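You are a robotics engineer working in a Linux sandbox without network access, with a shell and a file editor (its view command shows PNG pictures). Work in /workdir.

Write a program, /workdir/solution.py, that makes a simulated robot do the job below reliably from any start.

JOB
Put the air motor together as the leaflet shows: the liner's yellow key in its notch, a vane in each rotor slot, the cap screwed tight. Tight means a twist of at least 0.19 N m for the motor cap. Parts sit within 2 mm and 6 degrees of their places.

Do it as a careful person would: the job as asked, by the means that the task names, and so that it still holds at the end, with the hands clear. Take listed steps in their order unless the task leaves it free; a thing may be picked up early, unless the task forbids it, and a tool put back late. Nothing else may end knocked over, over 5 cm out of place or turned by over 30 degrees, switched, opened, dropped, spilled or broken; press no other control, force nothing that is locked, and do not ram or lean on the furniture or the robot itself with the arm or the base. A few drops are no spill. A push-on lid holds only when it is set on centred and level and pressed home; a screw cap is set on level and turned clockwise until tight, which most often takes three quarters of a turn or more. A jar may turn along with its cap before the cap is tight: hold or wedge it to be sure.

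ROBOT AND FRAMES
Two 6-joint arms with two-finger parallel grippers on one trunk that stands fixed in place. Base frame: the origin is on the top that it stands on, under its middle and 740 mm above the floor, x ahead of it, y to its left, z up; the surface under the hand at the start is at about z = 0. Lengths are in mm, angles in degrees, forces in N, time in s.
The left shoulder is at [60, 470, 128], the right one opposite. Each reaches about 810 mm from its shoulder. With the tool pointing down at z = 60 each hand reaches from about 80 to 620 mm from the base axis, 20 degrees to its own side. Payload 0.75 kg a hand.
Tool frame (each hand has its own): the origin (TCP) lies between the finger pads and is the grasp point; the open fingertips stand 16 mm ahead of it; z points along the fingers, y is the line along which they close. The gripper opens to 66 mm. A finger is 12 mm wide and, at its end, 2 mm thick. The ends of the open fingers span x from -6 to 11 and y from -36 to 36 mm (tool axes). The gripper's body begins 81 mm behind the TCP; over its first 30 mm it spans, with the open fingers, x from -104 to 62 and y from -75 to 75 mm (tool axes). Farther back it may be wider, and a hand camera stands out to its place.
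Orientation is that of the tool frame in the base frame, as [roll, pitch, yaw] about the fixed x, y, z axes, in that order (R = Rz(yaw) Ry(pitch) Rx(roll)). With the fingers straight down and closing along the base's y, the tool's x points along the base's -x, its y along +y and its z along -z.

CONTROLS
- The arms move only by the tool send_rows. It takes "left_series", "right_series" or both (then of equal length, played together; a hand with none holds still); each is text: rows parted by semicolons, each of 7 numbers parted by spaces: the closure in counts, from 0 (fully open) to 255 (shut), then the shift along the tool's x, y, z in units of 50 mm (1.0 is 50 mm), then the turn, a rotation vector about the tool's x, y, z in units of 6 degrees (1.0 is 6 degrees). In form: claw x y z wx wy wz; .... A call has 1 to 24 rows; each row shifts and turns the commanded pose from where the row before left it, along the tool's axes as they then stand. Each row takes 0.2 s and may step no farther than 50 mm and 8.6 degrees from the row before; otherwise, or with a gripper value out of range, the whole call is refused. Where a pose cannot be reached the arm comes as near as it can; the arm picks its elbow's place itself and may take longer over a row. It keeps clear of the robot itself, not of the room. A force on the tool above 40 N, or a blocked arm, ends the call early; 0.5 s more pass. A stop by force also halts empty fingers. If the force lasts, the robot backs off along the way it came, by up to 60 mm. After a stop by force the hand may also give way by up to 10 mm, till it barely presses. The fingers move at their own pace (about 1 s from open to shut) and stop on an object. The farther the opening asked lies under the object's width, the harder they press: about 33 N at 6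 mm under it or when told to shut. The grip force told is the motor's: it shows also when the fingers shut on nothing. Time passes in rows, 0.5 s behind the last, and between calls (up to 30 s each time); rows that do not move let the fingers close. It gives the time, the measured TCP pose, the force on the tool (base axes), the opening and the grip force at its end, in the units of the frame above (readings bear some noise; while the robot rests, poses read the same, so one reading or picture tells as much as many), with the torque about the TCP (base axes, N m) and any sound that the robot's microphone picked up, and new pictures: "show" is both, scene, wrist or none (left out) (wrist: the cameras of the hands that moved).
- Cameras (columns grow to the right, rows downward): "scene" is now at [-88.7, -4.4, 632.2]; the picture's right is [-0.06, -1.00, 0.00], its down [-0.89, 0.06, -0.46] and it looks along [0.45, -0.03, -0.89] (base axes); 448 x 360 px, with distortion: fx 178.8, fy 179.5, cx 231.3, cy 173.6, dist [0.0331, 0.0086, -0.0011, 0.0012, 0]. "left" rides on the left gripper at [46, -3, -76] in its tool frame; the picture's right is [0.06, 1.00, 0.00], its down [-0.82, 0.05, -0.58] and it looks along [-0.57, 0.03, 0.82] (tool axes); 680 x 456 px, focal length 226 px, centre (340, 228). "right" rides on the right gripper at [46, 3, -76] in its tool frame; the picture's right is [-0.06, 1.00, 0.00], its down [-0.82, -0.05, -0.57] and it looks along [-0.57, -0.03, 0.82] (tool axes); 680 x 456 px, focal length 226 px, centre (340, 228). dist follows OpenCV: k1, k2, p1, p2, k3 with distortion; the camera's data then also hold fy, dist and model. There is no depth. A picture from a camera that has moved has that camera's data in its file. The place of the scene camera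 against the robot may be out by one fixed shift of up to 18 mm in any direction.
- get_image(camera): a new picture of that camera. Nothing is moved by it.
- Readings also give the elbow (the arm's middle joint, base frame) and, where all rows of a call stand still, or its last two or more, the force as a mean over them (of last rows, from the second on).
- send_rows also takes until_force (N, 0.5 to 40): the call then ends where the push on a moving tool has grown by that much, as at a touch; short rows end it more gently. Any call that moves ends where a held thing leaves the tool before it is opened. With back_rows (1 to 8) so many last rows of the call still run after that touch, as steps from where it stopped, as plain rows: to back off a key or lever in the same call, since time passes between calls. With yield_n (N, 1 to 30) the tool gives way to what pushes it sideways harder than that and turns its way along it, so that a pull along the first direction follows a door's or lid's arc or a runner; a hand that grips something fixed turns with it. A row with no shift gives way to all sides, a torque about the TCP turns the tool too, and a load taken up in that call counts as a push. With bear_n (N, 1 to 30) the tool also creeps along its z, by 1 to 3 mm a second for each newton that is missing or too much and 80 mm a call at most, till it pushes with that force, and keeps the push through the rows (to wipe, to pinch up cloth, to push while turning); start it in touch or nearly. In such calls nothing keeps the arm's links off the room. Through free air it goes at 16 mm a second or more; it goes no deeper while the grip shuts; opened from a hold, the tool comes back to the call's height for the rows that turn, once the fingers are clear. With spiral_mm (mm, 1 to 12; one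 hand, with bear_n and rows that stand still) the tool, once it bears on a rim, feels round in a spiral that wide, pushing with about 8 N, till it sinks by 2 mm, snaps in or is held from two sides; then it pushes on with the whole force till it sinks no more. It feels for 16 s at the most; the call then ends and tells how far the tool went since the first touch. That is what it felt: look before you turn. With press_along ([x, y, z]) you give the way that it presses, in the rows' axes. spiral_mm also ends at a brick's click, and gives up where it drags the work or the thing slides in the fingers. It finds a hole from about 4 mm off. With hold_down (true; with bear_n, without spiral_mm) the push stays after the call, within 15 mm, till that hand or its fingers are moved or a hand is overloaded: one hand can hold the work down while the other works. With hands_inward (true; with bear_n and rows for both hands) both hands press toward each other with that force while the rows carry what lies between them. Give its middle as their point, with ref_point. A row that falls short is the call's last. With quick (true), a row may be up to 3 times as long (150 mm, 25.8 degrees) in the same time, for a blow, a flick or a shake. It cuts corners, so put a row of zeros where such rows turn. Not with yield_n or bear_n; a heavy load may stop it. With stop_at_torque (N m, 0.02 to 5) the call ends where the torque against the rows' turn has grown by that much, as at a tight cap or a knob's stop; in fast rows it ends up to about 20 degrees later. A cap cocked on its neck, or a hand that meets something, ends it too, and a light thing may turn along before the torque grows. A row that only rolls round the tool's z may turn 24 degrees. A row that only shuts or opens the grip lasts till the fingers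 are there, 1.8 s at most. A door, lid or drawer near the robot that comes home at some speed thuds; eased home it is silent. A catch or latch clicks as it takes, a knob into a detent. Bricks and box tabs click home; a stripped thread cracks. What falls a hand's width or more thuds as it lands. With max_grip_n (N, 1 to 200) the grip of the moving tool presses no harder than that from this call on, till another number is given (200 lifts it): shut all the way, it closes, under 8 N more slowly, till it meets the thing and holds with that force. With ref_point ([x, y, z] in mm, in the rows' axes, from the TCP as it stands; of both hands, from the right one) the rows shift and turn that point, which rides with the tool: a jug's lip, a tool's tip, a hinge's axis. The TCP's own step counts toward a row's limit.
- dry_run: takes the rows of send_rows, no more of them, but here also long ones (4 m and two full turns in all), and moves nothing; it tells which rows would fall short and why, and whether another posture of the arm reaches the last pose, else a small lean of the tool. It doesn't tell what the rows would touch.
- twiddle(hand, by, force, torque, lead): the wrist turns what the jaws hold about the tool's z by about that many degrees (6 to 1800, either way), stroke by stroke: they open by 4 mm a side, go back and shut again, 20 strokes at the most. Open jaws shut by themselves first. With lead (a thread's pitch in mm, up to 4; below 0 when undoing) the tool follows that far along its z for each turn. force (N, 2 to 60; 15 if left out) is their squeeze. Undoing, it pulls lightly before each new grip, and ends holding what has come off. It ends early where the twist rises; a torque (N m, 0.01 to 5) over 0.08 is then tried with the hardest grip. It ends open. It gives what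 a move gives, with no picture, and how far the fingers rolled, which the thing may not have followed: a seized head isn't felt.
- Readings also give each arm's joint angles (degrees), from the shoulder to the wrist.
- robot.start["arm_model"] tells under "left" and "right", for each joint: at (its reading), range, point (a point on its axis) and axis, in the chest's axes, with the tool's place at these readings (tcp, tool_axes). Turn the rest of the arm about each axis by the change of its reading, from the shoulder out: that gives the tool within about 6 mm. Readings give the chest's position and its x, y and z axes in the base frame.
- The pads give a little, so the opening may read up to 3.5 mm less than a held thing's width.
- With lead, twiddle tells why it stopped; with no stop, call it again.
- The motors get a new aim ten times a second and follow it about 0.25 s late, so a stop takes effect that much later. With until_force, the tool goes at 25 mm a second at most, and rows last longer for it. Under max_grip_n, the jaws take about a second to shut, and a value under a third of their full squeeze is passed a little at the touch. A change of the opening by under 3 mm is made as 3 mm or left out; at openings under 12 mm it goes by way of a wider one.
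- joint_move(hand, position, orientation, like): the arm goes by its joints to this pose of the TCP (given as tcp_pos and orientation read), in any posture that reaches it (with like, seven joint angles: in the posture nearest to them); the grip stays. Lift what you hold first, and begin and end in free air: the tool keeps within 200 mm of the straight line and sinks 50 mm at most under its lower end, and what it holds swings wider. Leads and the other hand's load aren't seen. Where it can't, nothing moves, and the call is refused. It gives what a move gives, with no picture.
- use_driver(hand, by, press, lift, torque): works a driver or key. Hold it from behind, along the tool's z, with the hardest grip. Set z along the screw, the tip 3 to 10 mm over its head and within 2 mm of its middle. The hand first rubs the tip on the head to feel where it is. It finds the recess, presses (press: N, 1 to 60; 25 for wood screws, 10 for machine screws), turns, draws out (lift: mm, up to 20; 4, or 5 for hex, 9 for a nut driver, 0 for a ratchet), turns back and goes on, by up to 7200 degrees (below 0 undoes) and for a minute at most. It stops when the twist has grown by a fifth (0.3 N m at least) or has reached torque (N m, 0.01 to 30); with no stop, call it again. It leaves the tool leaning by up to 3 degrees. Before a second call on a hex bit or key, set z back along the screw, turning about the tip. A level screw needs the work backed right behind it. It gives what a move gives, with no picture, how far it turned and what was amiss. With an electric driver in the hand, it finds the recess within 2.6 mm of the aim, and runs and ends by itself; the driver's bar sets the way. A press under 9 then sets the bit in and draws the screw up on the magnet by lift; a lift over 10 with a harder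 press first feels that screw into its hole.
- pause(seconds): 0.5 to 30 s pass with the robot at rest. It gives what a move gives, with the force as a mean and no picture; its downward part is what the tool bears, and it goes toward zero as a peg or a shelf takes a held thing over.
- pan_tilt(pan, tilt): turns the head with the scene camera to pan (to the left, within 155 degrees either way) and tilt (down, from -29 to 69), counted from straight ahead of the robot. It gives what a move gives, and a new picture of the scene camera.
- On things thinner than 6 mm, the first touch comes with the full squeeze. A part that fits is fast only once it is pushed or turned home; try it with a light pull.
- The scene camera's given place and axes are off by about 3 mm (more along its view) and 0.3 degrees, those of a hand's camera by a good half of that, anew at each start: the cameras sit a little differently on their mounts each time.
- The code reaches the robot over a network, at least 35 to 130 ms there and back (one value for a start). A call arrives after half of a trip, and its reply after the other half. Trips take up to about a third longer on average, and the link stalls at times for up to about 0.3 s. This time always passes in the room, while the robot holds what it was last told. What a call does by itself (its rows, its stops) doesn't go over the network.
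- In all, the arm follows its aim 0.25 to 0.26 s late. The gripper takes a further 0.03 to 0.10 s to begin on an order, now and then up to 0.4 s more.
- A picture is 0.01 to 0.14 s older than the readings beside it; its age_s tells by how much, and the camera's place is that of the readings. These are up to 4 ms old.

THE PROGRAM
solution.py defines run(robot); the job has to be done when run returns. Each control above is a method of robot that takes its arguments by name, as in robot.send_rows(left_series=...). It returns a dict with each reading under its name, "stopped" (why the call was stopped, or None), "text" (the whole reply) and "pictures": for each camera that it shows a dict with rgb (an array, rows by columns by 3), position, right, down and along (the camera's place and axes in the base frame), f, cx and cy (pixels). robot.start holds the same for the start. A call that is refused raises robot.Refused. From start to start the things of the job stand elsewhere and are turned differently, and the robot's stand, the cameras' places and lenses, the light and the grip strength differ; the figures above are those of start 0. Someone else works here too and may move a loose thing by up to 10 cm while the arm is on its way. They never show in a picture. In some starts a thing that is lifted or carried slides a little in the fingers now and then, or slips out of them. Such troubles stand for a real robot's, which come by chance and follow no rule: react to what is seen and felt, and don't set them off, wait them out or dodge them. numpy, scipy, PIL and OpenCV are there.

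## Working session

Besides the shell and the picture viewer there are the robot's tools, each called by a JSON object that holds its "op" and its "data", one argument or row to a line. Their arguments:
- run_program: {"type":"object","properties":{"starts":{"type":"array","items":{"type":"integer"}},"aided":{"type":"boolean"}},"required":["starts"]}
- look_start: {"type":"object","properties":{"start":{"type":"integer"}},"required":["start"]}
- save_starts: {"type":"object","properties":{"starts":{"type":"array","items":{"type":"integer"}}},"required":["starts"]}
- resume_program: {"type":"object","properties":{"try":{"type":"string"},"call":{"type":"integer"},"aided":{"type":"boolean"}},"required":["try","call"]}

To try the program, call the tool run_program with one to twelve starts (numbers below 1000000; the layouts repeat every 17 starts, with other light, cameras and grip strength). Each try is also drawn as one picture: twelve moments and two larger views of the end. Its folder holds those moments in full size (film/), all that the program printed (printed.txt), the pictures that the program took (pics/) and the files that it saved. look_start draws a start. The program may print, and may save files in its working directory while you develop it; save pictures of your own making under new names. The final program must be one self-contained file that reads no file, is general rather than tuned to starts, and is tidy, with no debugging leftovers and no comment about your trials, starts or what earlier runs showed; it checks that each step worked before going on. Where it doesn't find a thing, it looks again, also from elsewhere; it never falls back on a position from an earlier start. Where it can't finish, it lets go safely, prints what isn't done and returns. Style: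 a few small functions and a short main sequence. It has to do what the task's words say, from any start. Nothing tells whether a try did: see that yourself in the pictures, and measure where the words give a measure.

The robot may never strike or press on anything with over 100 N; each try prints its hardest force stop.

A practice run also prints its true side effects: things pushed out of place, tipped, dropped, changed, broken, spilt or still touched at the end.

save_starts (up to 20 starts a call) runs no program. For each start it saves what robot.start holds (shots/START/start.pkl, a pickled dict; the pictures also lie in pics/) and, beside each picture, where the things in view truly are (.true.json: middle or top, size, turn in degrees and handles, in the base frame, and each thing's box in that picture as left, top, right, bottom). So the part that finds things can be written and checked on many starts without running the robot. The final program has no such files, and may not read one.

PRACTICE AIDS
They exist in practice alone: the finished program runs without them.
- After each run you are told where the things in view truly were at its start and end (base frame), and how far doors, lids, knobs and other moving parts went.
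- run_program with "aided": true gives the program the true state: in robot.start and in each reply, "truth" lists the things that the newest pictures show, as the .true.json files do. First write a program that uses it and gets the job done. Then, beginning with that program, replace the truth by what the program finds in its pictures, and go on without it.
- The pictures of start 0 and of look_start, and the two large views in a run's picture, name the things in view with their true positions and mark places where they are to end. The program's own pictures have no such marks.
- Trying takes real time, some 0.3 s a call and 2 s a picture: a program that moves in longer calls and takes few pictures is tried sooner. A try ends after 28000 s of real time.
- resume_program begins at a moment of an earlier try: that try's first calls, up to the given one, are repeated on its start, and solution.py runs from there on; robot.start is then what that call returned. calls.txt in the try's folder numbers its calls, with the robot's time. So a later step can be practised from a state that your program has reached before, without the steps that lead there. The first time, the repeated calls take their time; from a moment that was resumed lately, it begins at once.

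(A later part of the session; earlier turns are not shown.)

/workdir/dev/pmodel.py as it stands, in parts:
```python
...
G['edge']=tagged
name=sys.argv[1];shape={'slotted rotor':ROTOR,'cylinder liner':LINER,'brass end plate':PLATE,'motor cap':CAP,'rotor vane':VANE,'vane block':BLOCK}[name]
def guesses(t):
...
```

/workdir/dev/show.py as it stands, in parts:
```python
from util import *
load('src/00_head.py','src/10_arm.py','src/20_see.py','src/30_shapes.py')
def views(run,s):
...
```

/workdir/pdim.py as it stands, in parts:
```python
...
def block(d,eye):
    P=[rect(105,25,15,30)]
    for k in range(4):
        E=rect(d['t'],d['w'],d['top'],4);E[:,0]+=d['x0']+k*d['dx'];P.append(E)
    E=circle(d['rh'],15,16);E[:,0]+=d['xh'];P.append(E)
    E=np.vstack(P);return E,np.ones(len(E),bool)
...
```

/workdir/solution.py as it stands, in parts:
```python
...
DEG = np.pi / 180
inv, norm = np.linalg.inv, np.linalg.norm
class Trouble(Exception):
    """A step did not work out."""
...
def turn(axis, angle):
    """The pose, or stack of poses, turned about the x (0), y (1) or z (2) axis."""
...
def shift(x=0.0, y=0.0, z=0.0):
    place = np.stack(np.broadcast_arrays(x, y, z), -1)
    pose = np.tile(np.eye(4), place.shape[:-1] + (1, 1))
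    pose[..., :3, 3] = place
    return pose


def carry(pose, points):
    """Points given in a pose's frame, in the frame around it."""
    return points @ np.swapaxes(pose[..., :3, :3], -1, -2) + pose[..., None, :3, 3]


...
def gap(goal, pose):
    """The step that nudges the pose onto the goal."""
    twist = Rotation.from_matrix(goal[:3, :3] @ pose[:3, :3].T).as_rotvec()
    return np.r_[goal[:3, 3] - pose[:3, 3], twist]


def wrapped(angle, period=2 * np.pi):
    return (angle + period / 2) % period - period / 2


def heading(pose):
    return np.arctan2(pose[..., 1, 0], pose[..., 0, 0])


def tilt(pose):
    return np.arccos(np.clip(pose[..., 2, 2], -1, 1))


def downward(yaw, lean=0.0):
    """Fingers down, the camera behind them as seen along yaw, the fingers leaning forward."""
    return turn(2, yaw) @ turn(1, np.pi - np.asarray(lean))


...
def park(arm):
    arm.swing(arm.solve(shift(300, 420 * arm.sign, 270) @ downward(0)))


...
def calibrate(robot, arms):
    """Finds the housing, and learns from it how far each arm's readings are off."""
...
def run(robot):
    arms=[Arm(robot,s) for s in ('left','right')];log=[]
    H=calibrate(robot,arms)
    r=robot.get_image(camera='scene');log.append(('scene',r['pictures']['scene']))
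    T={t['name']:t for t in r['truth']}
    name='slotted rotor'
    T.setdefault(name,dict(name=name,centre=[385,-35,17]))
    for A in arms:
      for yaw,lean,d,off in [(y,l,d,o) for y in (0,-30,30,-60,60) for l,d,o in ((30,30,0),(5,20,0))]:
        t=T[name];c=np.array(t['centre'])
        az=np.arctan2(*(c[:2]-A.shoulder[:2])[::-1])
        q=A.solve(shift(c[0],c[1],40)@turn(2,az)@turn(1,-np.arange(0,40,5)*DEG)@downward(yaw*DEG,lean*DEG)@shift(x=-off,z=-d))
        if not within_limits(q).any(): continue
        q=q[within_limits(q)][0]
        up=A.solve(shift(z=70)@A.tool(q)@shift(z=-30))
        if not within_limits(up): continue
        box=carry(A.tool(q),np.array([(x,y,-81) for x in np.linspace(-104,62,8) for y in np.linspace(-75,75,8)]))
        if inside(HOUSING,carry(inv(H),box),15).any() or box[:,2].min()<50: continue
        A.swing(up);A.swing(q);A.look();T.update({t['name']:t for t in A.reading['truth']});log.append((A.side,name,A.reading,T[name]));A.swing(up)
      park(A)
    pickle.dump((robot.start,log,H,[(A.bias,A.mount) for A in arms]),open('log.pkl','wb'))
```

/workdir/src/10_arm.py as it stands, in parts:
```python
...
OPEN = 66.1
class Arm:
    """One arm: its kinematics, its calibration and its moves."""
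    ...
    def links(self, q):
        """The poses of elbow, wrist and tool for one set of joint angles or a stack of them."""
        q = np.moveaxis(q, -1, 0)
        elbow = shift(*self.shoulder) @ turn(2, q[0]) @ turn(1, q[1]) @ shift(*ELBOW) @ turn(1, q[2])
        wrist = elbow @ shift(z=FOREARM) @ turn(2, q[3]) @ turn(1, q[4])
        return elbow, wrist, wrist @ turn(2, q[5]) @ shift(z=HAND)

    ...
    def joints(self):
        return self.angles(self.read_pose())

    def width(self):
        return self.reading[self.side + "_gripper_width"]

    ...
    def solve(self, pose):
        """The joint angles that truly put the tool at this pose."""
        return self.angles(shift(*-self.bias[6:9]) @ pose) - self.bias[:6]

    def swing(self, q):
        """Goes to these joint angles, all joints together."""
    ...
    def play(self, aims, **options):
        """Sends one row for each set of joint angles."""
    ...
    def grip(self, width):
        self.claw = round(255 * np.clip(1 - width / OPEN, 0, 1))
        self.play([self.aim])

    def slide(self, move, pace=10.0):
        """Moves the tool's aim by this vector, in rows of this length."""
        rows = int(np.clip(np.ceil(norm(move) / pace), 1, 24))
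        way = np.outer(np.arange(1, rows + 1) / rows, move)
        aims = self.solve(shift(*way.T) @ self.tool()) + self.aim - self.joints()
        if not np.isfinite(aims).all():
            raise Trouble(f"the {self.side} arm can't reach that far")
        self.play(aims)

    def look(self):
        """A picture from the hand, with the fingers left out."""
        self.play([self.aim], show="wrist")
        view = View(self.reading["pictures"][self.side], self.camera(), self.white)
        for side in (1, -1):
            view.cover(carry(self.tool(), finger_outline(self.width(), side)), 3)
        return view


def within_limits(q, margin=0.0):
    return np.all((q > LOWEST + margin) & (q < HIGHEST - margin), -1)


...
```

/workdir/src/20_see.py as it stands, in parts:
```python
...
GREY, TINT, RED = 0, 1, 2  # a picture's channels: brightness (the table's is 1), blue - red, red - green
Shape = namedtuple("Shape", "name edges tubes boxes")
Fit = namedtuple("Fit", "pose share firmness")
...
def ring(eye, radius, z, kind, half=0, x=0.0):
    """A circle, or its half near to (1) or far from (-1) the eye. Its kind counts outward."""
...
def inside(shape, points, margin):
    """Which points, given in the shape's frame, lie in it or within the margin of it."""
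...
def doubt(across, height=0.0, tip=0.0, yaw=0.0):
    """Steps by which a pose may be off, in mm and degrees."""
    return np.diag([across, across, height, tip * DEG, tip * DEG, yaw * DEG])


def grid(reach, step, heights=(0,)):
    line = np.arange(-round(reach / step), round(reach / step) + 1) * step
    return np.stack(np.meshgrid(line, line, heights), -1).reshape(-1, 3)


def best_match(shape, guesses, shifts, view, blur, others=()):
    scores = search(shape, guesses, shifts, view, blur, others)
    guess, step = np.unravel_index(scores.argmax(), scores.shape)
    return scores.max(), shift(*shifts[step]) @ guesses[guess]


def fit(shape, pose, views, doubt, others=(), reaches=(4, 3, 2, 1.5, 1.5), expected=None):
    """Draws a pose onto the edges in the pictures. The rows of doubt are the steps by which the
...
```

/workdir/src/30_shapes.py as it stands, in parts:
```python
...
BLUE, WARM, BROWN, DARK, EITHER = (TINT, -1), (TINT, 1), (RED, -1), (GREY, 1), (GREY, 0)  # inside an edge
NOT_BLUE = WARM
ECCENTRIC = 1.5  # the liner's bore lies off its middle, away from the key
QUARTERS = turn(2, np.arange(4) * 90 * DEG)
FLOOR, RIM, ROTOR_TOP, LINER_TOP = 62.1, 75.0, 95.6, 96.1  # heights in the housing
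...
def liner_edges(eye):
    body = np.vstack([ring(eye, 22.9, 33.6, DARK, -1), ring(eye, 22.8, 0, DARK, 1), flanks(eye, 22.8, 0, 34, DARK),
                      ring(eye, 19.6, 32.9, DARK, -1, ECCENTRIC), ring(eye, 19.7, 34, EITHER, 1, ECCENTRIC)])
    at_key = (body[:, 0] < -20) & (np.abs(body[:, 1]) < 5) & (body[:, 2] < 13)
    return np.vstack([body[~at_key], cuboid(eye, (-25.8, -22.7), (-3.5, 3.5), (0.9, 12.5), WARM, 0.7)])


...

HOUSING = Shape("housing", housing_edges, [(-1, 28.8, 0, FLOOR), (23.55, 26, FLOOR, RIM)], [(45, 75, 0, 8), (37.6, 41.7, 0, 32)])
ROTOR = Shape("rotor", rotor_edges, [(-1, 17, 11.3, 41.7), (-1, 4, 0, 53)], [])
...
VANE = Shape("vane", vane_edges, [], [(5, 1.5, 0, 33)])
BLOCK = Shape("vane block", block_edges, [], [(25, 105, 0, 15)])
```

```bash
cd /workdir; python3 - <<'EOF'
s=open('src/30_shapes.py').read()
s=s.replace("ECCENTRIC = 1.5","ECCENTRIC = 1.6").replace("ring(eye, 22.9, 33.6, DARK, -1)","ring(eye, 23.1, 33.3, DARK, -1)").replace("ring(eye, 19.6, 32.9, DARK","ring(eye, 19.75, 32.3, DARK").replace("(0.9, 12.5)","(0.9, 13)")
a=s.index('HOUSING = Shape')
s=s[:a]+'''def spins(step, span=360):
    return turn(2, np.arange(0, span, step) * DEG)


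def toppled(angle, height, span):
    """The ways in which the rotor may lie, or lean on its stub and rim."""
    return (shift(z=height) @ spins(15, span)[:, None] @ turn(1, angle * DEG) @ spins(15, 90) @ shift(z=-26.5)).reshape(-1, 4, 4)


MAST = Shape("mast", None, [(-1, 78, 0, 20), (-1, 35, 0, 700)], [])
HOUSING = Shape("housing", housing_edges, [(-1, 29, 0, FLOOR), (23.7, 26, FLOOR, RIM)], [(45, 75, 0, 9), (37, 41, 0, 32)])
BLOCK = Shape("vane block", block_edges, [], [(25, 105, 0, 15)], spins(4, 180))
ROTOR = Shape("rotor", rotor_edges, [(-1, 17, 11.3, 41.7), (-1, 4, 0, 53)], [],
              np.vstack([spins(10, 90), toppled(35.5, 23.4, 360), toppled(90, 17, 180)]), 34, 31, 43)
LINER = Shape("liner", liner_edges, [(20.5, 22.8, 0, 34)], [], spins(10), 45.6, 21, 34)
VANE = Shape("vane", vane_edges, [], [(5, 1.5, 0, 33)], None, 3, 24, 33)
PLATE = Shape("end plate", plate_edges, [(5, 22.7, 0, 10)], [], spins(360), 45.4, 3, 10)
CAP = Shape("cap", cap_edges, [(7.8, 29.3, 0, 43)], [], spins(360), 58.6, 28, 43)


'''
open('src/30_shapes.py','w').write(s)
s=open('src/20_see.py').read()
s=s.replace('''Shape = namedtuple("Shape", "name edges tubes boxes")''','''Shape = namedtuple("Shape", "name edges tubes boxes rests width hold top", defaults=[None] * 4)''')
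open('src/20_see.py','w').write(s)
s=open('src/10_arm.py').read()
a=s.index('    def slide(');b=s.index('    def look(')
s=s[:a]+'''    def slide(self, move, pace=15.0):
        """Moves the tool's aim by this vector, in rows of this length."""
        rows = int(np.clip(np.ceil(norm(move) / pace), 1, 24))
        way = np.outer(np.arange(1, rows + 1) / rows, move)
        aims = self.solve(shift(*way.T) @ self.tool(self.aim))
        if not np.isfinite(aims).all():
            raise Trouble(f"the {self.side} arm can't reach that far")
        self.play(aims)

    def cone(self, pose):
        """How the tool shifts as base, shoulder and elbow each turn on by a degree."""
        wrists = self.links(self.solve(pose) + np.eye(4, 6, -1) * DEG)[1][:, :3, 3]
        return (wrists[1:] - wrists[0]).T

    def backed(self, pose, degrees):
        return shift(*-self.cone(pose) @ degrees) @ pose

    def ease(self, goal, point, pace=4.5):
        """Lowers a point of the tool onto its goal and gives what is left. No big joint turns back
        on the way, so that their play stays out."""
        weight = np.array([1, 1, 0.3])
        for _ in range(12):
            left = (goal - self.tool())[:3] @ point
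            trace('   ease', left, 'lag', (self.aim - self.joints()) / DEG)
            if left[2] > -1.2:
                break
            cone = self.cone(goal)
            self.slide(cone @ nnls(cone * weight[:, None], left * weight * min(0.65, pace / -left[2]))[0])
        return left

'''+s[b:]
open('src/10_arm.py','w').write(s)
EOF
cat > src/50_plan.py <<'EOF'
# ------------------------------------------------------------------ planning

PAD = shift(3.5, 0, 15)  # where the fingertips touch, in the tool's frame
RUN_UP, NEAR = (1.2, 4.3, 4.6), (0.35, 1.2, 2.2)  # degrees that base, shoulder and elbow still have to go
Plan = namedtuple("Plan", "effort arm pose grip seats")


class Thing:
    def __init__(self, shape, pose):
        self.shape, self.pose = shape, pose

    def __iter__(self):
        return iter((self.shape, self.pose))


def hand_points(width):
    """Points on the fingers and points on the gripper's body."""
    back = np.array([0, 7, 15, 25, 40, 60])
    fingers = [np.column_stack([x, side * y, 16 - back]) for side in (1, -1)
               for x in (-1.5 - 0.36 * back, 3.5 + 0 * back, 8.5 + 0.2 * back)
               for y in (width / 2 + 0.1 * back, width / 2 + 2 + 0.445 * back)]
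    face = np.stack(np.meshgrid(np.linspace(-104, 62, 8), np.linspace(-75, 75, 7), -81), -1).reshape(-1, 3)
    return np.vstack(fingers), np.vstack([face, face[::3] - [0, 0, 35]])


def collides(bench, points, margin, without):
    hit = points[..., 2] < bench.clutter(points) + margin - 3
    for thing in bench.things:
        if thing not in without:
            hit |= inside(thing.shape, carry(inv(thing.pose), points), margin)
    return hit.any(-1)


def crowding(bench, arm, q, width, without):
    """A cost for each posture: zero with room to spare, infinite where the arm would hit something."""
    elbow, wrist, tool = arm.links(q + arm.bias[:6])
    fingers, body = (carry(tool, points) for points in hand_points(width))
    limb = np.concatenate([np.linspace(a[:, :3, 3], b[:, :3, 3], 5, axis=1) for a, b in
                           ((elbow, wrist), (wrist, tool @ shift(z=-130)))], 1)
    cost = np.zeros(len(q))
    for room, price in ((0, np.inf), (3, 3), (8, 1)):
        hit = collides(bench, body, 8 + 2 * room, without) | collides(bench, limb, 45 + 2 * room, without)
        cost[hit | collides(bench, fingers + [0, 0, room], 1.5 + room, without)] += price
    return cost


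def effort(bench, arm, poses, width, without):
    """What it costs to bring the tool down to each of these poses."""
    flat = poses.reshape(-1, 4, 4)
    q, raised = arm.solve(flat), arm.solve(shift(z=60) @ flat)
    able = within_limits(q, 4 * DEG) & within_limits(raised) & (flat[:, 2, 2] < -0.5) & (np.abs(flat[:, 2, 1]) < 0.15)
    cost = np.full(len(flat), np.inf)
    lean, stretch = np.arccos(-flat[able, 2, 2].clip(-1, 1)), np.maximum(62 * DEG - q[able, 2], 0)
    cost[able] = (lean / (25 * DEG)) ** 2 + (stretch / (15 * DEG)) ** 2 + (q[able, 5] / (200 * DEG)) ** 2
    cost[able] += crowding(bench, arm, q[able], width, without)
    return cost.reshape(poses.shape[:-2])


def opening(shape):
    return min(shape.width + 20, OPEN)


def grips(shape, pose):
    """Poses of the tool on a part, closing level where the part is now."""
    uphill = np.arctan2(pose[2, 1], pose[2, 0]) if tilt(pose) > 10 * DEG else 0
    yaws = np.array([0, np.pi]) if shape is VANE else uphill + np.arange(0, 360, 15) * DEG
    leans = np.arange(-50, 56, 5) * DEG
    hold = shape.hold + 5 * np.abs(np.sin(leans)) * (shape is PLATE)
    return (shift(z=hold) @ downward(yaws[:, None], leans) @ inv(PAD)).reshape(-1, 4, 4)


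def plan(bench, thing, seats):
    """The best hand and grip for taking a thing to one of the seats."""
    best = Plan(np.inf, None, None, None, None)
    flipped = [thing.pose @ shift(z=53) @ turn(0, np.pi)] if thing.shape is ROTOR else []
    for arm in bench.arms:
        for pose in [thing.pose, *flipped]:
            options = grips(thing.shape, pose)
            cost = effort(bench, arm, pose @ options, opening(thing.shape), [thing])
            for k in np.argsort(cost)[:120]:
                if cost[k] < best.effort:
                    total = cost[k] + effort(bench, arm, seats @ options[k], thing.shape.width + 10, [thing, *bench.fitted]).min()
                    if total < best.effort:
                        best = Plan(total, arm, pose, options[k], seats)
    return best


def hover(arm, pose):
    """The pose raised above all things on the table, and drawn in as far as the arm needs."""
    inward = np.append(arm.shoulder[:2] - pose[:2, 3], 0)
    moves = np.outer(np.arange(0, 200, 10), inward / norm(inward)) + [0, 0, max(195 - pose[2, 3], 0)]
    poses = shift(*moves.T) @ pose
    return poses[np.argmax(within_limits(arm.solve(poses)))]


def travel(bench, arm, goal):
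    """Up, across and down to a pose."""
    here = arm.tool(arm.aim)
    start, end = hover(arm, here), hover(arm, goal)
    if norm(gap(goal, here) * [1, 1, 0, 100, 100, 100]) > 30:
        arm.slide((start - here)[:3, 3], 20)
        way = np.linspace(arm.aim, arm.solve(end), 12)
        if np.isinf(crowding(bench, arm, way, arm.width(), []).sum()):
            arm.swing(arm.solve(shift(280, 250 * arm.sign, 270) @ downward(-40 * DEG * arm.sign)))
        arm.swing(way[-1])
    arm.swing(arm.solve(goal))


EOF
cat > dev/t5.py <<'EOF'
import pickle,time
np.set_printoptions(precision=2,suppress=True,linewidth=200)
U=np.array([1,1,1,57.3,57.3,57.3]);LOG=[]
def trace(*a): print(*a)
class Bench:
    def clutter(self,p): return 0
    def others(self,*w): return [t for t in self.things if t not in w and t.shape is not MAST]
def shot(A,tag,items=()):
    v=A.look();LOG.append([A.side,tag,A.reading,list(items)]);return v
def tr(A,key): return [(t['centre'],t['yaw'],t['tilt']) for t in A.reading.get('truth',[]) if key in t['name']]
def see(B,A,T,reach=15):
    v=shot(A,'see '+T.shape.name);O=B.others(T)
    if T.shape is VANE:
        K=B.block;sc,P=best_match(BLOCK,K.pose@turn(2,np.array([-2,0,2])*DEG),grid(reach,1.5),v,1.5);f=fit(BLOCK,P,[v],doubt(3,1.5,.3,3),B.others(K))
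        D=f.pose@inv(K.pose)
        for t in [K]+[t for t in B.things if t.shape is VANE and t not in B.fitted]: t.pose=D@t.pose
        print('block',f.share,gap(f.pose,P)*U);f=fit(VANE,T.pose,[v],doubt(1,.4,.5,1),O)
    else:
        sc,P=best_match(T.shape,shift(*carry(T.pose,np.array([[0,0,26.5]]))[0,:2])@T.shape.rests,grid(reach,2),v,2.,O) if reach>5 else (1,T.pose)
        f=fit(T.shape,P,[v],doubt(3,1,3 if tilt(P)>.2 else .3,8),O)
    print('see',T.shape.name,round(f.share,2),gap(f.pose,T.pose)*U);T.pose=f.pose;LOG[-1][3].append((T.shape.name,f.pose));return f.share
def come(B,A,gate,point):
    A.slide((A.backed(gate,NEAR)-A.tool(A.aim))[:3,3],14)
    return A.ease(gate,point)
def held_look(B,A,T,held,d=doubt(1.5,1.5,3,3)):
    v=shot(A,'held '+T.shape.name);P=A.tool()@held;f=fit(T.shape,P,[v],d,B.others(T),reaches=(6,4,3,2,1.5,1.5))
    LOG[-1][3].append((T.shape.name,f.pose));new=inv(A.tool())@f.pose
    print('held',round(f.share,2),(gap(f.pose,P)*U),'w',A.width(),tr(A,T.shape.name));T.pose=f.pose;return new
def pick(B,T,seats):
    for k in range(4):
        t=time.time();p=plan(B,T,seats);A=p.arm;T.pose=p.pose;G=p.pose@p.grip
        print('plan',T.shape.name,p.effort,A.side,'lean',180-tilt(G)/DEG,'q',A.solve(G)/DEG,round(time.time()-t,1))
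        rise=T.shape.top-T.shape.hold+6
        A.grip(opening(T.shape));travel(B,A,A.backed(shift(z=rise)@G,RUN_UP));before=T.pose
        if see(B,A,T)<.5: raise Trouble('lost')
        if norm(gap(T.pose,before)*[1,1,1,20,20,20*(T.shape.name in('liner','vane'))])<4: break
    if T.shape is ROTOR and tilt(T.pose)<.2: p=p._replace(grip=turn(2,wrapped(heading(before)-heading(T.pose)))@p.grip)
    G=T.pose@p.grip;come(B,A,shift(z=rise)@G,PAD[:,3])
    if see(B,A,T,0)<.5: raise Trouble('lost')
    A.ease(T.pose@p.grip,PAD[:,3]);held=inv(A.tool())@T.pose
    A.grip(0);print('grip w',A.width(),A.reading[A.side+'_grip_force'],'moved',gap(A.tool()@held,T.pose)*U)
    held=inv(A.tool())@T.pose;held=held_look(B,A,T,held)
    A.slide([0,0,20],5);A.slide([0,0,35],10);held=held_look(B,A,T,held)
    return A,held
def put(B,A,T,held,seats,entry,spare=0):
    c=effort(B,A,seats@inv(held),T.shape.width+10,[T,*B.fitted]);seat=seats[c.argmin()];print('seat',c.min(),'q',A.solve(seat@inv(held))/DEG)
    gate=lambda:shift(z=entry[0]+1.5)@seat@inv(held)
    travel(B,A,A.backed(gate(),RUN_UP));held=held_look(B,A,T,held);A.swing(A.solve(A.backed(gate(),RUN_UP)))
    come(B,A,gate(),held[:,3]);v=shot(A,'gate')
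    f=fit(HOUSING,B.housing.pose,[v],doubt(1,1,.3,.3),[(T.shape,A.tool()@held)]+B.fitted);print('housing',f.share,gap(f.pose,B.housing.pose)*U)
    print('gate',gap(gate()@held,A.tool()@held)*U)
    for e in entry[1:]: A.ease(shift(z=e+1.5)@seat@inv(held),held[:,3])
    z0=(A.tool(A.aim)-A.tool())[2,3]
    for k in range(14):
        e=gap(seat,A.tool()@held)*U;push=z0-(A.tool(A.aim)-A.tool())[2,3];print('   push',e,round(push,1),A.reading[A.side+'_force'])
        if e[2]>-spare-.5 or push>14: break
        A.slide([0,0,-4],2)
    held=held_look(B,A,T,held);print('at',gap(A.tool()@held,seat)*U)
    A.grip(min(T.shape.width+12,OPEN));A.slide([0,0,20],5);A.slide([0,0,30],10);T.pose=seat;B.fitted.append(T)
    v=shot(A,'done');f=fit(T.shape,seat,[v],doubt(1,3,2,5),B.others(T));LOG[-1][3].append((T.shape.name,f.pose));print('done',f.share,gap(f.pose,seat)*U,tr(A,T.shape.name))
    if T.shape is ROTOR: T.pose=seat@turn(2,wrapped(heading(f.pose)-heading(seat)))
    A.slide((hover(A,A.tool(A.aim))-A.tool(A.aim))[:3,3],20);park(A)
def main(robot,B):
    arms=B.arms=[Arm(robot,s) for s in ('left','right')]
    H=B.H=calibrate(robot,arms);print('H',H[:3,3],heading(H)/DEG)
    r=robot.get_image(camera='scene');TT={t['name']:t for t in r['truth']}
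    for A in arms:
        if len([n for n in ('slotted rotor','cylinder liner','brass end plate','motor cap','vane block') if n in TT])<5:
            A.swing(A.solve(shift(270,230*A.sign,290)@downward(0)));A.look();TT.update({t['name']:t for t in A.reading['truth']});park(A)
    P=lambda n,a=0:shift(*TT[n]['centre'][:2])@turn(2,(TT[n]['yaw']+a)*DEG)
    B.housing=Thing(HOUSING,H);B.block=Thing(BLOCK,P('vane block',90));B.fitted=[]
    R,L,E,C=Thing(ROTOR,P('slotted rotor')),Thing(LINER,P('cylinder liner',90)),Thing(PLATE,P('brass end plate')),Thing(CAP,P('motor cap'))
    V=[Thing(VANE,B.block.pose@shift(0,19-36*k,4)) for k in range(4)]
    B.things=[Thing(MAST,np.eye(4)),B.housing,B.block,R,L,E,C,*V]
    rad=np.arctan2(*(H[:2,3]-arms[0].shoulder[:2])[::-1])
    S=shift(*H[:2,3],FLOOR-9.8)@turn(2,rad+45*DEG)@QUARTERS
    put(B,*(lambda a,h:(a,R,h))(*pick(B,R,S)),S,[9.8])
    S=(H@shift(z=FLOOR))[None]
    put(B,*(lambda a,h:(a,L,h))(*pick(B,L,S)),S,[33.5,13])
    for k in range(4):
        S=R.pose@QUARTERS[k]@shift(12,0,9.8)@spins(180)
        A,h=pick(B,V[k],S)
        put(B,A,V[k],h,S,[33.4],14)
    S=H@shift(z=LINER_TOP)@spins(15)
    put(B,*(lambda a,h:(a,E,h))(*pick(B,E,S)),S,[9.2])
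    S=H@shift(z=66)@spins(15)
    put(B,*(lambda a,h:(a,C,h))(*pick(B,C,S)),S,[40,9])
def run(robot):
    B=Bench()
    try: main(robot,B)
    finally: pickle.dump((robot.start,LOG,B.H,[(A.bias,A.mount) for A in B.arms]),open('log.pkl','wb'))
EOF
cat src/*.py dev/t5.py > solution.py; python3 -c "
import solution"
```

```text
(no output)
```

{"op": "run_program", "data": {
  "starts": [3],
  "aided": true
}}

```text
start 3: the program crashed; ended at 369 s after 322 calls; force stops 1, the hardest at 40 N; side effects: motor vane is still touched; picture: runs/018_start3/film.png
truly, at the start (base frame, mm): slotted rotor middle [165.0, 287.0, 27.0], turned -98.0 degrees; rotor vane middle [274.0, 266.0, 21.0], turned -4.0 degrees; rotor vane middle [271.0, 230.0, 21.0], turned -4.0 degrees; rotor vane middle [268.0, 194.0, 21.0], turned -4.0 degrees; cylinder liner middle [423.0, 28.0, 17.0], turned 101.0 degrees; brass end plate middle [424.0, -190.0, 5.0], turned 179.0 degrees; motor cap middle [132.0, -346.0, 22.0], turned 150.0 degrees; vane block middle [272.0, 246.0, 8.0], turned -94.0 degrees; torch middle [665.0, -470.0, 22.0], turned -105.0 degrees; leaflet middle [635.0, 95.0, 133.0], turned -86.0 degrees; notebook middle [625.0, 480.0, 7.0], turned -84.0 degrees
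truly, at the end (base frame, mm): slotted rotor middle [295.0, 0.0, 79.0], turned -109.0 degrees; rotor vane middle [284.0, 4.0, 79.0], turned -20.0 degrees; rotor vane middle [323.0, -6.0, 116.0], turned -20.0 degrees; cylinder liner middle [294.0, 0.0, 79.0], turned -88.0 degrees; brass end plate middle [424.0, -190.0, 5.0], turned 179.0 degrees; motor cap middle [132.0, -346.0, 22.0], turned 150.0 degrees; vane block middle [341.0, 79.0, 91.0], turned -106.0 degrees; leaflet middle [635.0, 95.0, 133.0], turned -86.0 degrees; torch middle [665.0, -470.0, 22.0], turned -105.0 degrees
.0 [([251.0, 183.0, 61.0], -2.0, 1), ([254.0, 270.0, 34.0], -92.0, 8)]
seat 0.1036886814818551 q [-63.94  36.41  59.96   3.47  79.53 -44.88]
held 0.58 [ 0.05 -0.22  0.01 -0.48  0.09  0.31] w 2.0 [([292.0, 6.0, 168.0], -18.0, 1), ([318.0, 88.0, 133.0], -108.0, 12)]
   ease [  6.9   -2.45 -18.83] lag [ 0.14 -0.23 -0.3   0.14  0.02  0.28]
   ease [  5.54  -1.48 -17.99] lag [ 0.22  0.08 -0.15  0.08 -0.08  0.12]
   ease [  2.86  -0.42 -16.54] lag [0.15 0.29 0.05 0.02 0.   0.13]
   ease [ -1.45  -0.79 -14.4 ] lag [-0.12  0.36  0.37 -0.19 -0.03  0.14]
   ease [ -4.81  -0.58 -12.25] lag [-0.34  0.46  0.61 -0.39  0.14  0.  ]
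   ease [ -5.24  -0.03 -11.72] lag [-0.36  0.76  0.84 -0.38  0.03 -0.05]
   ease [ -6.23   0.03 -11.08] lag [-0.42  1.19  0.81 -0.45  0.13 -0.04]
   ease [ -7.74   0.53 -10.24] lag [-0.48  1.39  1.14 -0.58  0.02 -0.13]
   ease [-9.75  0.93 -9.01] lag [-0.6   1.57  1.45 -0.71 -0.03 -0.17]
   ease [-10.74   1.3   -8.18] lag [-0.65  1.97  1.45 -0.77  0.07 -0.24]
   ease [-12.16   2.    -7.15] lag [-0.69  2.18  1.76 -0.89 -0.02 -0.31]
   ease [-14.23   2.    -3.04] lag [-0.82  2.3   1.64 -1.05  0.25 -0.22]
housing 0.7448275862068966 [-0.14 -0.47  0.23 -0.1   0.13  0.02]
gate [-15.46   2.84  -1.42   3.62   3.03  -0.58]
   push [-15.46   2.84 -36.32   3.62   3.03  -0.58] 0.0 [13.7, -14.1, 30.8]
   push [-16.48   3.14 -35.31   3.78   3.19  -0.66] 3.0 [12.3, -10.0, 30.7]
   push [-18.62   3.76 -32.59   3.99   3.54  -0.74] 4.3 [13.8, -13.1, 32.5]
Traceback (most recent call last):
  File "solution.py", line 783, in run
    try: main(robot,B)
         ~~~~^^^^^^^^^
  File "solution.py", line 776, in main
    put(B,A,V[k],h,S,[33.4],14)
    ~~~^^^^^^^^^^^^^^^^^^^^^^^^
  File "solution.py", line 750, in put
    A.slide([0,0,-4],2)
    ~~~~~~~^^^^^^^^^^^^
  File "solution.py", line 184, in slide
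    self.play(aims)
    ~~~~~~~~~^^^^^^
  File "solution.py", line 166, in play
    self.check_stop()
    ~~~~~~~~~~~~~~~^^
  File "solution.py", line 171, in check_stop
    raise Trouble(f"the {self.side} arm was stopped: {self.reading['stopped']}")
<run_path>.Trouble: the left arm was stopped: stopped in row 2 (left hand): the force on the tool passed its limit at 40 N (the readings are from after the stop); the commanded pose is now the measured one
```

```bash
cd /workdir; head -190 runs/018_start3/printed.txt | cut -c1-190
```

```text
H [296.07   2.06   0.  ] 0.7445064361129773
plan rotor 0.05319726168244492 left lean 0.0 q [-60.57 -14.87 143.36  -0.05  50.52  -6.17] 0.1
see rotor 0.71 [  -1.9     0.41    0.02    0.09    0.03 -179.58]
   ease [ -0.09   3.41 -16.75] lag [ 0.12  0.4   0.26 -0.07 -0.75  0.22]
   ease [  0.24   2.3  -11.06] lag [ 0.17  0.34  0.06 -0.07 -0.48  0.27]
   ease [ 0.26  1.99 -6.67] lag [ 0.27  0.26  0.16 -0.07 -0.49  0.38]
   ease [ 0.28  1.38 -1.98] lag [ 0.41  0.12  0.2  -0.06 -0.4   0.51]
   ease [-0.59  0.48 -0.99] lag [ 0.24  0.09  0.29 -0.06 -0.46  0.24]
see rotor 0.82 [ 0.01 -0.04  0.05 -0.12 -0.01 -0.07]
   ease [ -0.77   0.21 -18.43] lag [ 0.16  0.06  0.2  -0.06 -0.34  0.25]
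   ease [ -0.97   0.49 -14.55] lag [ 0.15  0.05  0.35 -0.06 -0.49  0.25]
   ease [-0.95 -0.12 -9.66] lag [ 0.07  0.06  0.26 -0.05 -0.4   0.17]
   ease [-1.15  0.37 -5.38] lag [ 0.09 -0.04  0.41 -0.06 -0.45  0.19]
   ease [-0.85 -0.31 -1.47] lag [ 0.08  0.01  0.26 -0.07 -0.26  0.19]
   ease [-0.73 -0.14 -0.29] lag [ 0.12 -0.13  0.34 -0.06 -0.29  0.22]
grip w 33.5 28.3 moved [-0.26  0.56 -0.49  0.08  0.06  0.  ]
held 0.78 [ 0.02 -0.02 -0.01 -0.46  1.28 -0.35] w 33.5 [([166.0, 287.0, 27.0], -98.0, 1), ([271.0, 230.0, 21.0], -4.0, 0), ([268.0, 194.0, 21.0], -4.0, 0), ([265.0, 158.0, 21.0], -4.0, 0)]
held 0.75 [ 0.19 -0.13 -0.09 -0.23 -0.23  0.28] w 33.5 [([162.0, 293.0, 73.0], -98.0, 2), ([271.0, 230.0, 21.0], -4.0, 0), ([268.0, 194.0, 21.0], -4.0, 0), ([265.0, 158.0, 21.0], -4.0, 0)]
seat 0.0583489574920916 q [-64.32  37.5   58.47   1.28  83.27   0.37]
held 0.77 [-0.09  0.17  0.06  0.18  0.05 -0.19] w 33.5 [([281.0, 7.0, 138.0], -109.0, 2)]
   ease [  6.3   -1.94 -17.95] lag [ 0.16 -0.18 -0.58  0.03  0.22  0.22]
   ease [  4.54  -1.43 -13.16] lag [ 0.14 -0.34 -0.36  0.03  0.05  0.2 ]
   ease [ 3.14 -0.55 -8.66] lag [ 0.18 -0.42 -0.2   0.03 -0.02  0.23]
   ease [ 1.88  0.06 -3.78] lag [ 0.23 -0.59  0.02  0.03 -0.17  0.27]
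   ease [ 0.16 -0.18 -2.26] lag [ 0.17 -0.47 -0.    0.03 -0.16  0.12]
   ease [ 0.19 -0.05 -0.08] lag [ 0.18 -0.59  0.07  0.03 -0.22  0.23]
housing 0.8457142857142858 [-0.29  0.23  0.6   0.04 -0.04  0.04]
gate [ 0.2  -0.16  0.32 -0.65 -0.35 -0.05]
   push [  0.2   -0.16 -10.98  -0.65  -0.35  -0.05] 0.0 [-0.4, -1.3, 1.0]
   push [-0.24  0.41 -8.47 -0.56 -0.31 -0.05] 1.5 [1.8, -4.0, 2.3]
   push [-0.23 -0.01 -2.77 -0.56 -0.31  0.05] -0.2 [1.3, -3.4, 1.8]
   push [-0.1  -0.09  0.12 -0.65 -0.35  0.05] 0.9 [0.8, -2.6, 3.2]
held 0.8 [ 0.12  0.06  0.18 -0.04 -0.17  0.25] w 33.5 [([295.0, 0.0, 79.0], -109.0, 0)]
at [ 0.22  0.14 -0.34  0.61  0.18  0.2 ]
done 0.7613636363636364 [ 0.29 -0.21 -0.05 -0.32 -0.1   0.41] [([295.0, 0.0, 79.0], -109.0, 0)]
plan liner 1.3655612399855723 left lean 5.0 q [ -49.59   47.35   52.67   -3.69   75.48 -133.44] 0.2
see liner 0.82 [-1.08  3.73 -0.76 -0.11  0.05 10.52]
plan liner 1.1044629268393062 left lean 5.114467113079712 q [ -49.26   46.72   54.02   -4.09   75.02 -128.5 ] 0.2
see liner 0.85 [  0.08  -0.33   0.21   0.1   -0.06 -16.8 ]
plan liner 1.1839113050000765 left lean 5.006435238832182 q [-52.04  47.65  52.09   3.34  75.53 -41.05] 0.2
see liner 0.82 [ 0.41 -0.43 -0.6  -0.01  0.09  4.44]
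   ease [  6.27   0.59 -18.4 ] lag [ 0.23 -0.1  -0.7  -0.07  0.2   0.34]
   ease [  4.17   0.1  -15.09] lag [ 0.15  0.05 -0.77 -0.05  0.26  0.26]
   ease [ 2.75 -0.71 -8.63] lag [ 0.1  -0.34 -0.4  -0.07 -0.13  0.12]
   ease [ 2.43 -1.18 -2.06] lag [ 0.12 -0.45 -0.52 -0.03 -0.26  0.14]
   ease [ 1.63 -1.02  0.83] lag [ 0.17 -0.49 -0.35 -0.11 -0.46  0.2 ]
see liner 0.73 [-0.11  0.37  0.09  0.03  0.17 -1.45]
   ease [  1.19  -0.73 -18.08] lag [ 0.11 -0.47 -0.39 -0.03 -0.38  0.12]
   ease [  0.03   0.19 -14.16] lag [ 0.11 -0.56 -0.11 -0.08 -0.34  0.12]
   ease [ -0.64   1.57 -11.02] lag [ 0.13 -0.51  0.05 -0.05 -0.13  0.13]
   ease [ 0.33  0.42 -4.84] lag [ 0.13 -0.58 -0.14  0.01 -0.09  0.03]
   ease [ 0.31  0.12 -1.54] lag [ 0.17 -0.47 -0.38 -0.06  0.12  0.09]
   ease [-0.18 -0.38 -1.44] lag [ 0.12 -0.39 -0.35 -0.06  0.01  0.14]
   ease [-0.48 -0.28 -1.14] lag [ 0.11 -0.41 -0.2  -0.06 -0.13  0.11]
grip w 45.2 27.9 moved [-0.1  0.1 -0.2 -0.   0.  -0.1]
held 0.74 [-0.05  0.26  0.34 -0.75  0.59 -0.44] w 45.2 [([423.0, 29.0, 17.0], 101.0, 0)]
held 0.89 [-0.03  0.25  0.14  0.88 -0.13 -0.08] w 45.2 [([423.0, 29.0, 61.0], 101.0, 1)]
seat 0.6789659869436202 q [-62.42  39.03  55.77  -4.08  87.56 136.06]
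held 0.65 [ 0.66 -0.31 -2.67 -0.62 -0.29  0.26] w 45.2 [([279.0, 8.0, 148.0], -87.0, 3)]
   ease [  6.91  -2.45 -19.  ] lag [ 0.18 -0.59  0.29  0.03 -0.39  0.16]
   ease [  4.95  -1.75 -14.6 ] lag [ 0.19 -0.59  0.32 -0.04 -0.34  0.16]
   ease [  3.36  -1.47 -10.3 ] lag [ 0.17 -0.53  0.26 -0.04 -0.34  0.14]
   ease [ 1.86 -0.39 -5.61] lag [ 0.18 -0.67  0.47 -0.04 -0.41  0.16]
   ease [ 0.89 -0.04 -2.9 ] lag [ 0.18 -0.59  0.51  0.03 -0.46  0.17]
   ease [ 0.59  0.36 -1.1 ] lag [ 0.22 -0.66  0.65  0.04 -0.53  0.22]
housing 0.7136150234741784 [-0.18  0.56 -0.23  0.4   0.15  0.06]
gate [ 0.47  0.09 -0.81 -0.57 -0.25  0.05]
   ease [  0.47   0.09 -21.31] lag [ 0.23 -0.69  0.64 -0.03 -0.56  0.22]
   ease [  0.56  -1.02 -12.42] lag [ 0.16 -0.77 -0.06  0.02 -0.13  0.1 ]
   ease [  0.05  -0.22 -10.41] lag [ 0.19 -0.69  0.29 -0.04 -0.35  0.15]
   ease [-0.09 -0.83 -4.02] lag [ 0.14 -0.7  -0.06 -0.04 -0.12  0.18]
   ease [-0.27 -0.46 -3.61] lag [ 0.11 -0.62  0.21  0.02 -0.42  0.08]
   ease [-0.82  0.72 -1.51] lag [ 0.12 -0.78  0.55  0.03 -0.46  0.1 ]
   ease [-0.47 -0.07  0.69] lag [ 0.11 -0.72  0.24  0.02 -0.35  0.07]
   push [ -0.47  -0.07 -13.81  -0.73  -0.41   0.06] 0.0 [2.2, -4.0, 2.4]
   push [ -0.63   0.04 -10.91  -0.69  -0.32   0.06] 1.1 [1.3, -4.1, 2.5]
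   push [-0.52 -0.16 -7.61 -0.69 -0.32  0.07] 1.8 [0.5, -2.0, 3.4]
   push [-0.55  0.11 -3.71 -0.72 -0.41  0.07] 1.9 [2.0, -2.4, 2.0]
   push [-0.24  0.01 -1.11 -0.72 -0.41  0.07] 3.3 [3.4, -6.6, 12.9]
   push [-0.39  0.09 -0.7  -0.44 -0.19  0.05] 6.9 [3.3, -6.0, 17.5]
   push [-1.11  0.23  0.91 -0.22 -0.15 -0.07] 9.3 [3.0, -5.8, 18.8]
held 0.54 [ 1.68 -0.54  2.37 -1.37 -3.18  0.14] w 45.2 [([294.0, 0.0, 79.0], -88.0, 0)]
at [ 2.78 -0.77  1.26 -1.15 -3.02  0.22]
done 0.5934959349593496 [ 0.25 -0.14 -0.68 -0.26 -1.19  0.84] [([294.0, 0.0, 79.0], -88.0, 0)]
plan vane 0.09027620998159659 left lean 0.0 q [-43.98   0.57 127.25  -0.05  51.19 -38.59] 0.0
block 0.9363636363636364 [ 0.18  0.51 -0.21 -0.03 -0.09  0.35]
see vane 0.97 [-0.3   1.23 -0.05  0.04 -0.04  1.13]
   ease [ -1.72   4.64 -18.16] lag [ 0.05 -0.01  0.57  0.04 -0.85  0.1 ]
   ease [ -0.81   3.61 -12.87] lag [ 0.19 -0.08  0.48 -0.06 -0.75  0.29]
   ease [-0.36  2.05 -7.88] lag [ 0.11 -0.03  0.32  0.04 -0.58  0.15]
   ease [ 0.06  0.82 -3.1 ] lag [ 0.19 -0.06  0.3  -0.05 -0.58  0.28]
   ease [-0.51  0.26 -1.5 ] lag [ 0.05 -0.03  0.36  0.05 -0.61  0.19]
   ease [-0.21 -0.14  0.1 ] lag [ 0.04 -0.08  0.27  0.05 -0.48  0.18]
block 0.961038961038961 [-0.09  0.05 -0.18  0.02 -0.05 -0.01]
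see vane 0.96 [-0.1  -0.1   0.02  0.03  0.01 -0.78]
   ease [ -0.31  -0.34 -14.76] lag [ 0.09 -0.13  0.26 -0.05 -0.48  0.28]
   ease [ -0.09  -0.71 -11.26] lag [ 0.01  0.11  0.22  0.05 -0.61  0.14]
   ease [-0.68 -0.72 -6.48] lag [-0.07  0.03  0.24  0.05 -0.56  0.06]
   ease [-0.68 -0.36 -2.29] lag [ 0.04 -0.04  0.34 -0.05 -0.65  0.23]
   ease [-0.78 -0.26 -0.8 ] lag [ 0.04 -0.09  0.4  -0.05 -0.66  0.23]
grip w 1.8 28.1 moved [ 0.71  0.3  -1.53 -0.02 -0.3  -0.  ]
held 0.74 [-0.06  1.    0.    0.1   0.01 -0.32] w 1.8 [([273.0, 267.0, 20.0], -3.0, 1), ([271.0, 231.0, 21.0], -4.0, 0), ([268.0, 195.0, 21.0], -4.0, 0), ([265.0, 159.0, 21.0], -4.0, 0), ([2
held 0.95 [ 1.    0.36  0.08  1.52  0.5  -0.18] w 1.8 [([269.0, 271.0, 65.0], -3.0, 4), ([266.0, 236.0, 21.0], -3.0, 0), ([264.0, 200.0, 21.0], -3.0, 0), ([262.0, 164.0, 21.0], -3.0, 0), ([2
seat 0.06039680153607206 q [-62.6   35.65  61.32  -1.4   82.71  46.8 ]
held 0.95 [ 0.23  0.3  -0.1  -0.4  -0.96 -0.03] w 1.8 [([284.0, 22.0, 170.0], -106.0, 0), ([267.0, 252.0, 8.0], -93.0, 0)]
   ease [  5.74  -1.85 -20.86] lag [ 0.25 -0.32  0.22 -0.29 -0.23  0.33]
   ease [  4.65  -1.67 -16.46] lag [ 0.25 -0.25  0.12 -0.29 -0.2   0.33]
   ease [  3.73  -1.51 -11.37] lag [ 0.24 -0.21 -0.06 -0.22 -0.13  0.32]
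   ease [ 2.82 -0.62 -7.17] lag [ 0.31 -0.21  0.   -0.22 -0.19  0.39]
   ease [ 0.24 -0.15 -3.17] lag [ 0.23 -0.34  0.33 -0.22 -0.38  0.33]
   ease [ 0.14 -0.05 -0.17] lag [ 0.24 -0.33  0.13 -0.22 -0.2   0.33]
housing 0.8043478260869565 [ 0.17  0.02  0.05  0.13 -0.04  0.02]
gate [ 0.14 -0.16  0.23 -0.47  0.01 -0.09]
   push [  0.14  -0.16 -34.67  -0.47   0.01  -0.09] 0.0 [1.7, -2.7, 3.5]
   push [ -0.15  -0.17 -30.87  -0.47   0.01  -0.08] 0.2 [1.6, -4.0, 4.8]
   push [ -0.14   0.02 -26.97  -0.47   0.01  -0.08] 0.3 [1.0, -2.9, 4.3]
   push [ -0.34  -0.09 -23.17  -0.47   0.01  -0.08] 0.5 [1.1, -2.6, 4.6]
   push [ -0.43  -0.1  -18.67  -0.47   0.01  -0.08] 0.0 [1.7, -3.5, 3.9]
   push [ -0.52  -0.21 -14.87  -0.47   0.01  -0.08] 0.2 [1.1, -2.2, 4.1]
   push [ -0.39  -0.15 -10.96  -0.37  -0.03  -0.08] 0.3 [1.7, -3.0, 3.7]
held 0.44 [-0.35  0.15 -0.   -0.24 -0.55  0.12] w 1.8 [([299.0, 12.0, 90.0], -107.0, 1), ([267.0, 252.0, 8.0], -93.0, 0)]
at [ 0.06  0.57 10.57  0.22 -0.55  0.2 ]
done 0.7142857142857143 [-0.01  0.08  0.11 -0.06  0.24  3.69] [([299.0, 11.0, 79.0], -109.0, 0), ([267.0, 252.0, 8.0], -93.0, 0)]
plan vane 0.09953015963673287 left lean 0.14258275831542733 q [-48.93   4.07 122.79   0.07  52.04 -43.94] 0.0
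block 0.8771929824561403 [ 0.66  0.16  0.29 -0.09 -0.08 -0.75]
see vane 0.79 [-0.02  0.94 -0.03 -0.1  -0.03  0.73]
plan vane 0.10351887757005387 left lean 0.3328876228437423 q [-48.7    2.48 124.83   0.01  51.38 -45.66] 0.0
block 0.7256637168141593 [ 0.36  0.24 -0.12 -0.09 -0.02  0.47]
see vane 0.81 [ 0.38 -0.11 -0.01  0.22  0.07  0.65]
   ease [ -0.11   4.23 -16.66] lag [ 0.12  0.02  0.13  0.07 -0.4   0.02]
   ease [  0.01   3.73 -11.37] lag [ 0.2  -0.14  0.14  0.07 -0.26  0.11]
   ease [-0.65  2.23 -7.38] lag [ 0.11 -0.15  0.27  0.07 -0.38  0.01]
   ease [-0.03  1.43 -2.39] lag [ 0.21 -0.25  0.28  0.07 -0.29  0.1 ]
   ease [-0.19 -0.27 -0.8 ] lag [ 0.09 -0.18  0.19  0.08 -0.26 -0.02]
block 0.6666666666666666 [-0.24  0.19  0.07 -0.02  0.06  0.23]
see vane 0.93 [ 0.08 -0.12  0.03  0.03  0.03 -0.91]
   ease [ -0.14  -0.39 -15.39] lag [ 0.08 -0.17  0.11  0.08 -0.19  0.07]
   ease [ -0.44  -0.   -12.6 ] lag [ 0.08 -0.05  0.35  0.08 -0.56  0.08]
   ease [-0.43 -0.11 -7.71] lag [ 0.07 -0.09  0.32  0.08 -0.48  0.06]
   ease [-0.31 -0.72 -2.92] lag [ 0.01 -0.05  0.21  0.09 -0.41 -0.1 ]
   ease [-0.51 -0.55 -0.83] lag [ 0.05 -0.13  0.26 -0.   -0.46 -0.01]
grip w 1.8 28.0 moved [-0.18  0.1  -1.09  0.    0.1   0.  ]
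held 0.69 [-0.1   0.85 -0.01 -0.43 -0.05 -0.28] w 1.8 [([266.0, 238.0, 20.0], -1.0, 1), ([264.0, 202.0, 21.0], -3.0, 0), ([262.0, 166.0, 21.0], -3.0, 0), ([267.0, 254.0, 8.0], -93.0, 0)]
held 0.95 [ 0.62  0.4  -0.07  1.67  0.5  -0.18] w 1.8 [([262.0, 242.0, 64.0], -1.0, 3), ([259.0, 207.0, 21.0], -3.0, 0), ([257.0, 171.0, 21.0], -3.0, 0), ([262.0, 259.0, 8.0], -93.0, 0)]
seat 0.0526222648504509 q [-64.25  34.09  63.9   -0.63  80.   -44.91]
held 0.95 [-0.36  0.27  0.21  0.41 -0.73 -0.08] w 1.8 [([268.0, 15.0, 170.0], -17.0, 1), ([259.0, 207.0, 21.0], -3.0, 0), ([257.0, 171.0, 21.0], -3.0, 0), ([262.0, 259.0, 8.0], -93.0, 0)]
   ease [  6.01  -1.53 -20.39] lag [ 0.14 -0.3   0.15  0.08 -0.19  0.21]
   ease [  4.52  -1.35 -15.89] lag [ 0.11 -0.29  0.12  0.09 -0.18  0.18]
   ease [  4.11  -1.73 -10.59] lag [ 0.19 -0.09 -0.37  0.01  0.04  0.26]
   ease [ 2.09 -1.38 -6.41] lag [ 0.11 -0.12 -0.26  0.09 -0.12  0.08]
   ease [ 1.12  0.03 -2.2 ] lag [ 0.21 -0.12 -0.26  0.02 -0.04  0.17]
   ease [ 0.44  0.58 -0.5 ] lag [ 0.21 -0.18 -0.22  0.09  0.05  0.17]
housing 0.8526315789473684 [-0.13 -0.19  0.54 -0.03  0.06  0.02]
gate [ 0.44  0.48 -0.2  -0.28 -0.24  0.04]
   push [  0.44   0.48 -35.1   -0.28  -0.24   0.04] 0.0 [0.6, -2.6, 3.5]
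   push [  0.05   0.57 -32.3   -0.28  -0.25   0.04] 1.2 [1.1, -2.3, 3.9]
   push [ -0.34   0.56 -27.9   -0.27  -0.25   0.04] 0.8 [0.9, -2.9, 3.9]
   push [ -0.63   0.46 -24.3   -0.27  -0.25  -0.06] 1.2 [0.6, -3.0, 5.2]
   push [  0.02  -0.35 -18.32  -0.4   -0.31   0.04] -0.8 [0.9, -5.5, 3.6]
   push [ -0.52   0.13 -15.7   -0.27  -0.25   0.04] 0.6 [0.1, -3.4, 4.0]
   push [ -0.41   0.22 -12.    -0.27  -0.25   0.04] 0.9 [0.8, -2.5, 3.6]
held 0.0 [-0.08 -0.19 -0.    0.21 -0.09  0.07] w 1.8 [([285.0, 4.0, 90.0], -17.0, 1), ([257.0, 171.0, 21.0], -3.0, 0), ([262.0, 259.0, 8.0], -93.0, 0)]
at [ 0.35 -0.25 11.6   0.57  0.13  0.03]
done 0.2876712328767123 [-0.01 -0.04  0.6   0.06 -0.01  2.18] [([299.0, 11.0, 79.0], -109.0, 0), ([284.0, 4.0, 79.0], -20.0, 0), ([259.0, 207.0, 21.0], -3.0, 0), ([257.0, 171.0, 21.0], -3.0,
plan vane 0.22092127955335342 left lean 5.188504018553942 q [-55.63   5.01 121.57   5.2   49.29 -55.8 ] 0.0
block 0.975609756097561 [-0.08  0.21  0.23  0.03  0.03  0.94]
see vane 0.77 [-0.32  0.7  -0.04 -0.03 -0.04  0.6 ]
plan vane 0.21981277192905962 left lean 5.2039344286805544 q [-55.56   3.65 123.35   5.22  48.82 -55.31] 0.0
block 0.9741379310344828 [ 0.08 -0.03 -0.26 -0.02 -0.01 -0.1 ]
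see vane 0.92 [-0.04  0.24 -0.04  0.21  0.01  0.88]
   ease [ -0.51   4.41 -17.43] lag [ 0.07  0.02  0.25 -0.08 -0.44  0.2 ]
   ease [ -0.71   3.03 -13.12] lag [ 0.01  0.13  0.15 -0.1  -0.31  0.15]
   ease [-0.68  2.89 -7.95] lag [ 0.06 -0.17  0.39 -0.08 -0.39  0.19]
   ease [-0.19  1.49 -3.95] lag [ 0.15 -0.09  0.4  -0.17 -0.42  0.23]
   ease [ 0.86 -0.01 -1.16] lag [ 0.18  0.01  0.22 -0.08 -0.41  0.21]
block 0.9659090909090909 [-0.23  0.08  0.16  0.01 -0.    0.01]
see vane 0.94 [-0.18 -0.1  -0.    0.14 -0.01 -0.61]
   ease [  0.55  -0.23 -15.42] lag [ 0.22 -0.07  0.2  -0.16 -0.38  0.31]
   ease [  0.13  -0.31 -11.91] lag [ 0.18  0.13  0.17 -0.17 -0.4   0.16]
   ease [-0.06 -0.52 -7.23] lag [ 0.13  0.14  0.11 -0.17 -0.35  0.11]
   ease [-0.56 -0.04 -3.04] lag [ 0.1   0.11  0.22 -0.16 -0.43  0.08]
   ease [ 0.05 -0.94 -0.64] lag [ 0.1   0.21 -0.   -0.18 -0.3   0.1 ]
grip w 2.0 28.5 moved [ 0.43 -0.64 -1.09 -0.19  0.22 -0.02]
held 0.67 [-0.02  0.22 -0.   -0.77 -0.06 -0.08] w 2.0 [([259.0, 207.0, 20.0], -3.0, 0), ([257.0, 171.0, 21.0], -3.0, 0), ([262.0, 259.0, 8.0], -93.0, 0)]
held 0.93 [1.21 0.26 0.37 0.98 0.14 0.8 ] w 2.0 [([256.0, 212.0, 61.0], -2.0, 2), ([254.0, 178.0, 21.0], -4.0, 0), ([260.0, 266.0, 8.0], -94.0, 0)]
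seat 0.10807191187980941 q [-63.31  36.25  60.36  -4.07  79.39  47.46]
held 0.94 [ 0.18  0.21  0.03 -0.31  0.05 -0.02] w 2.0 [([299.0, 11.0, 79.0], -109.0, 0), ([284.0, 4.0, 79.0], -20.0, 0), ([276.0, -1.0, 170.0], -108.0, 1), ([260.0, 266.0, 8.0], -94.0, 0)]
   ease [  6.21  -2.23 -20.39] lag [ 0.27 -0.11 -0.21 -0.27  0.05  0.2 ]
   ease [  5.12  -2.15 -15.49] lag [ 0.27  0.03 -0.53 -0.27  0.23  0.2 ]
   ease [  3.59  -1.19 -10.4 ] lag [ 0.25 -0.14 -0.33 -0.19  0.14  0.18]
```

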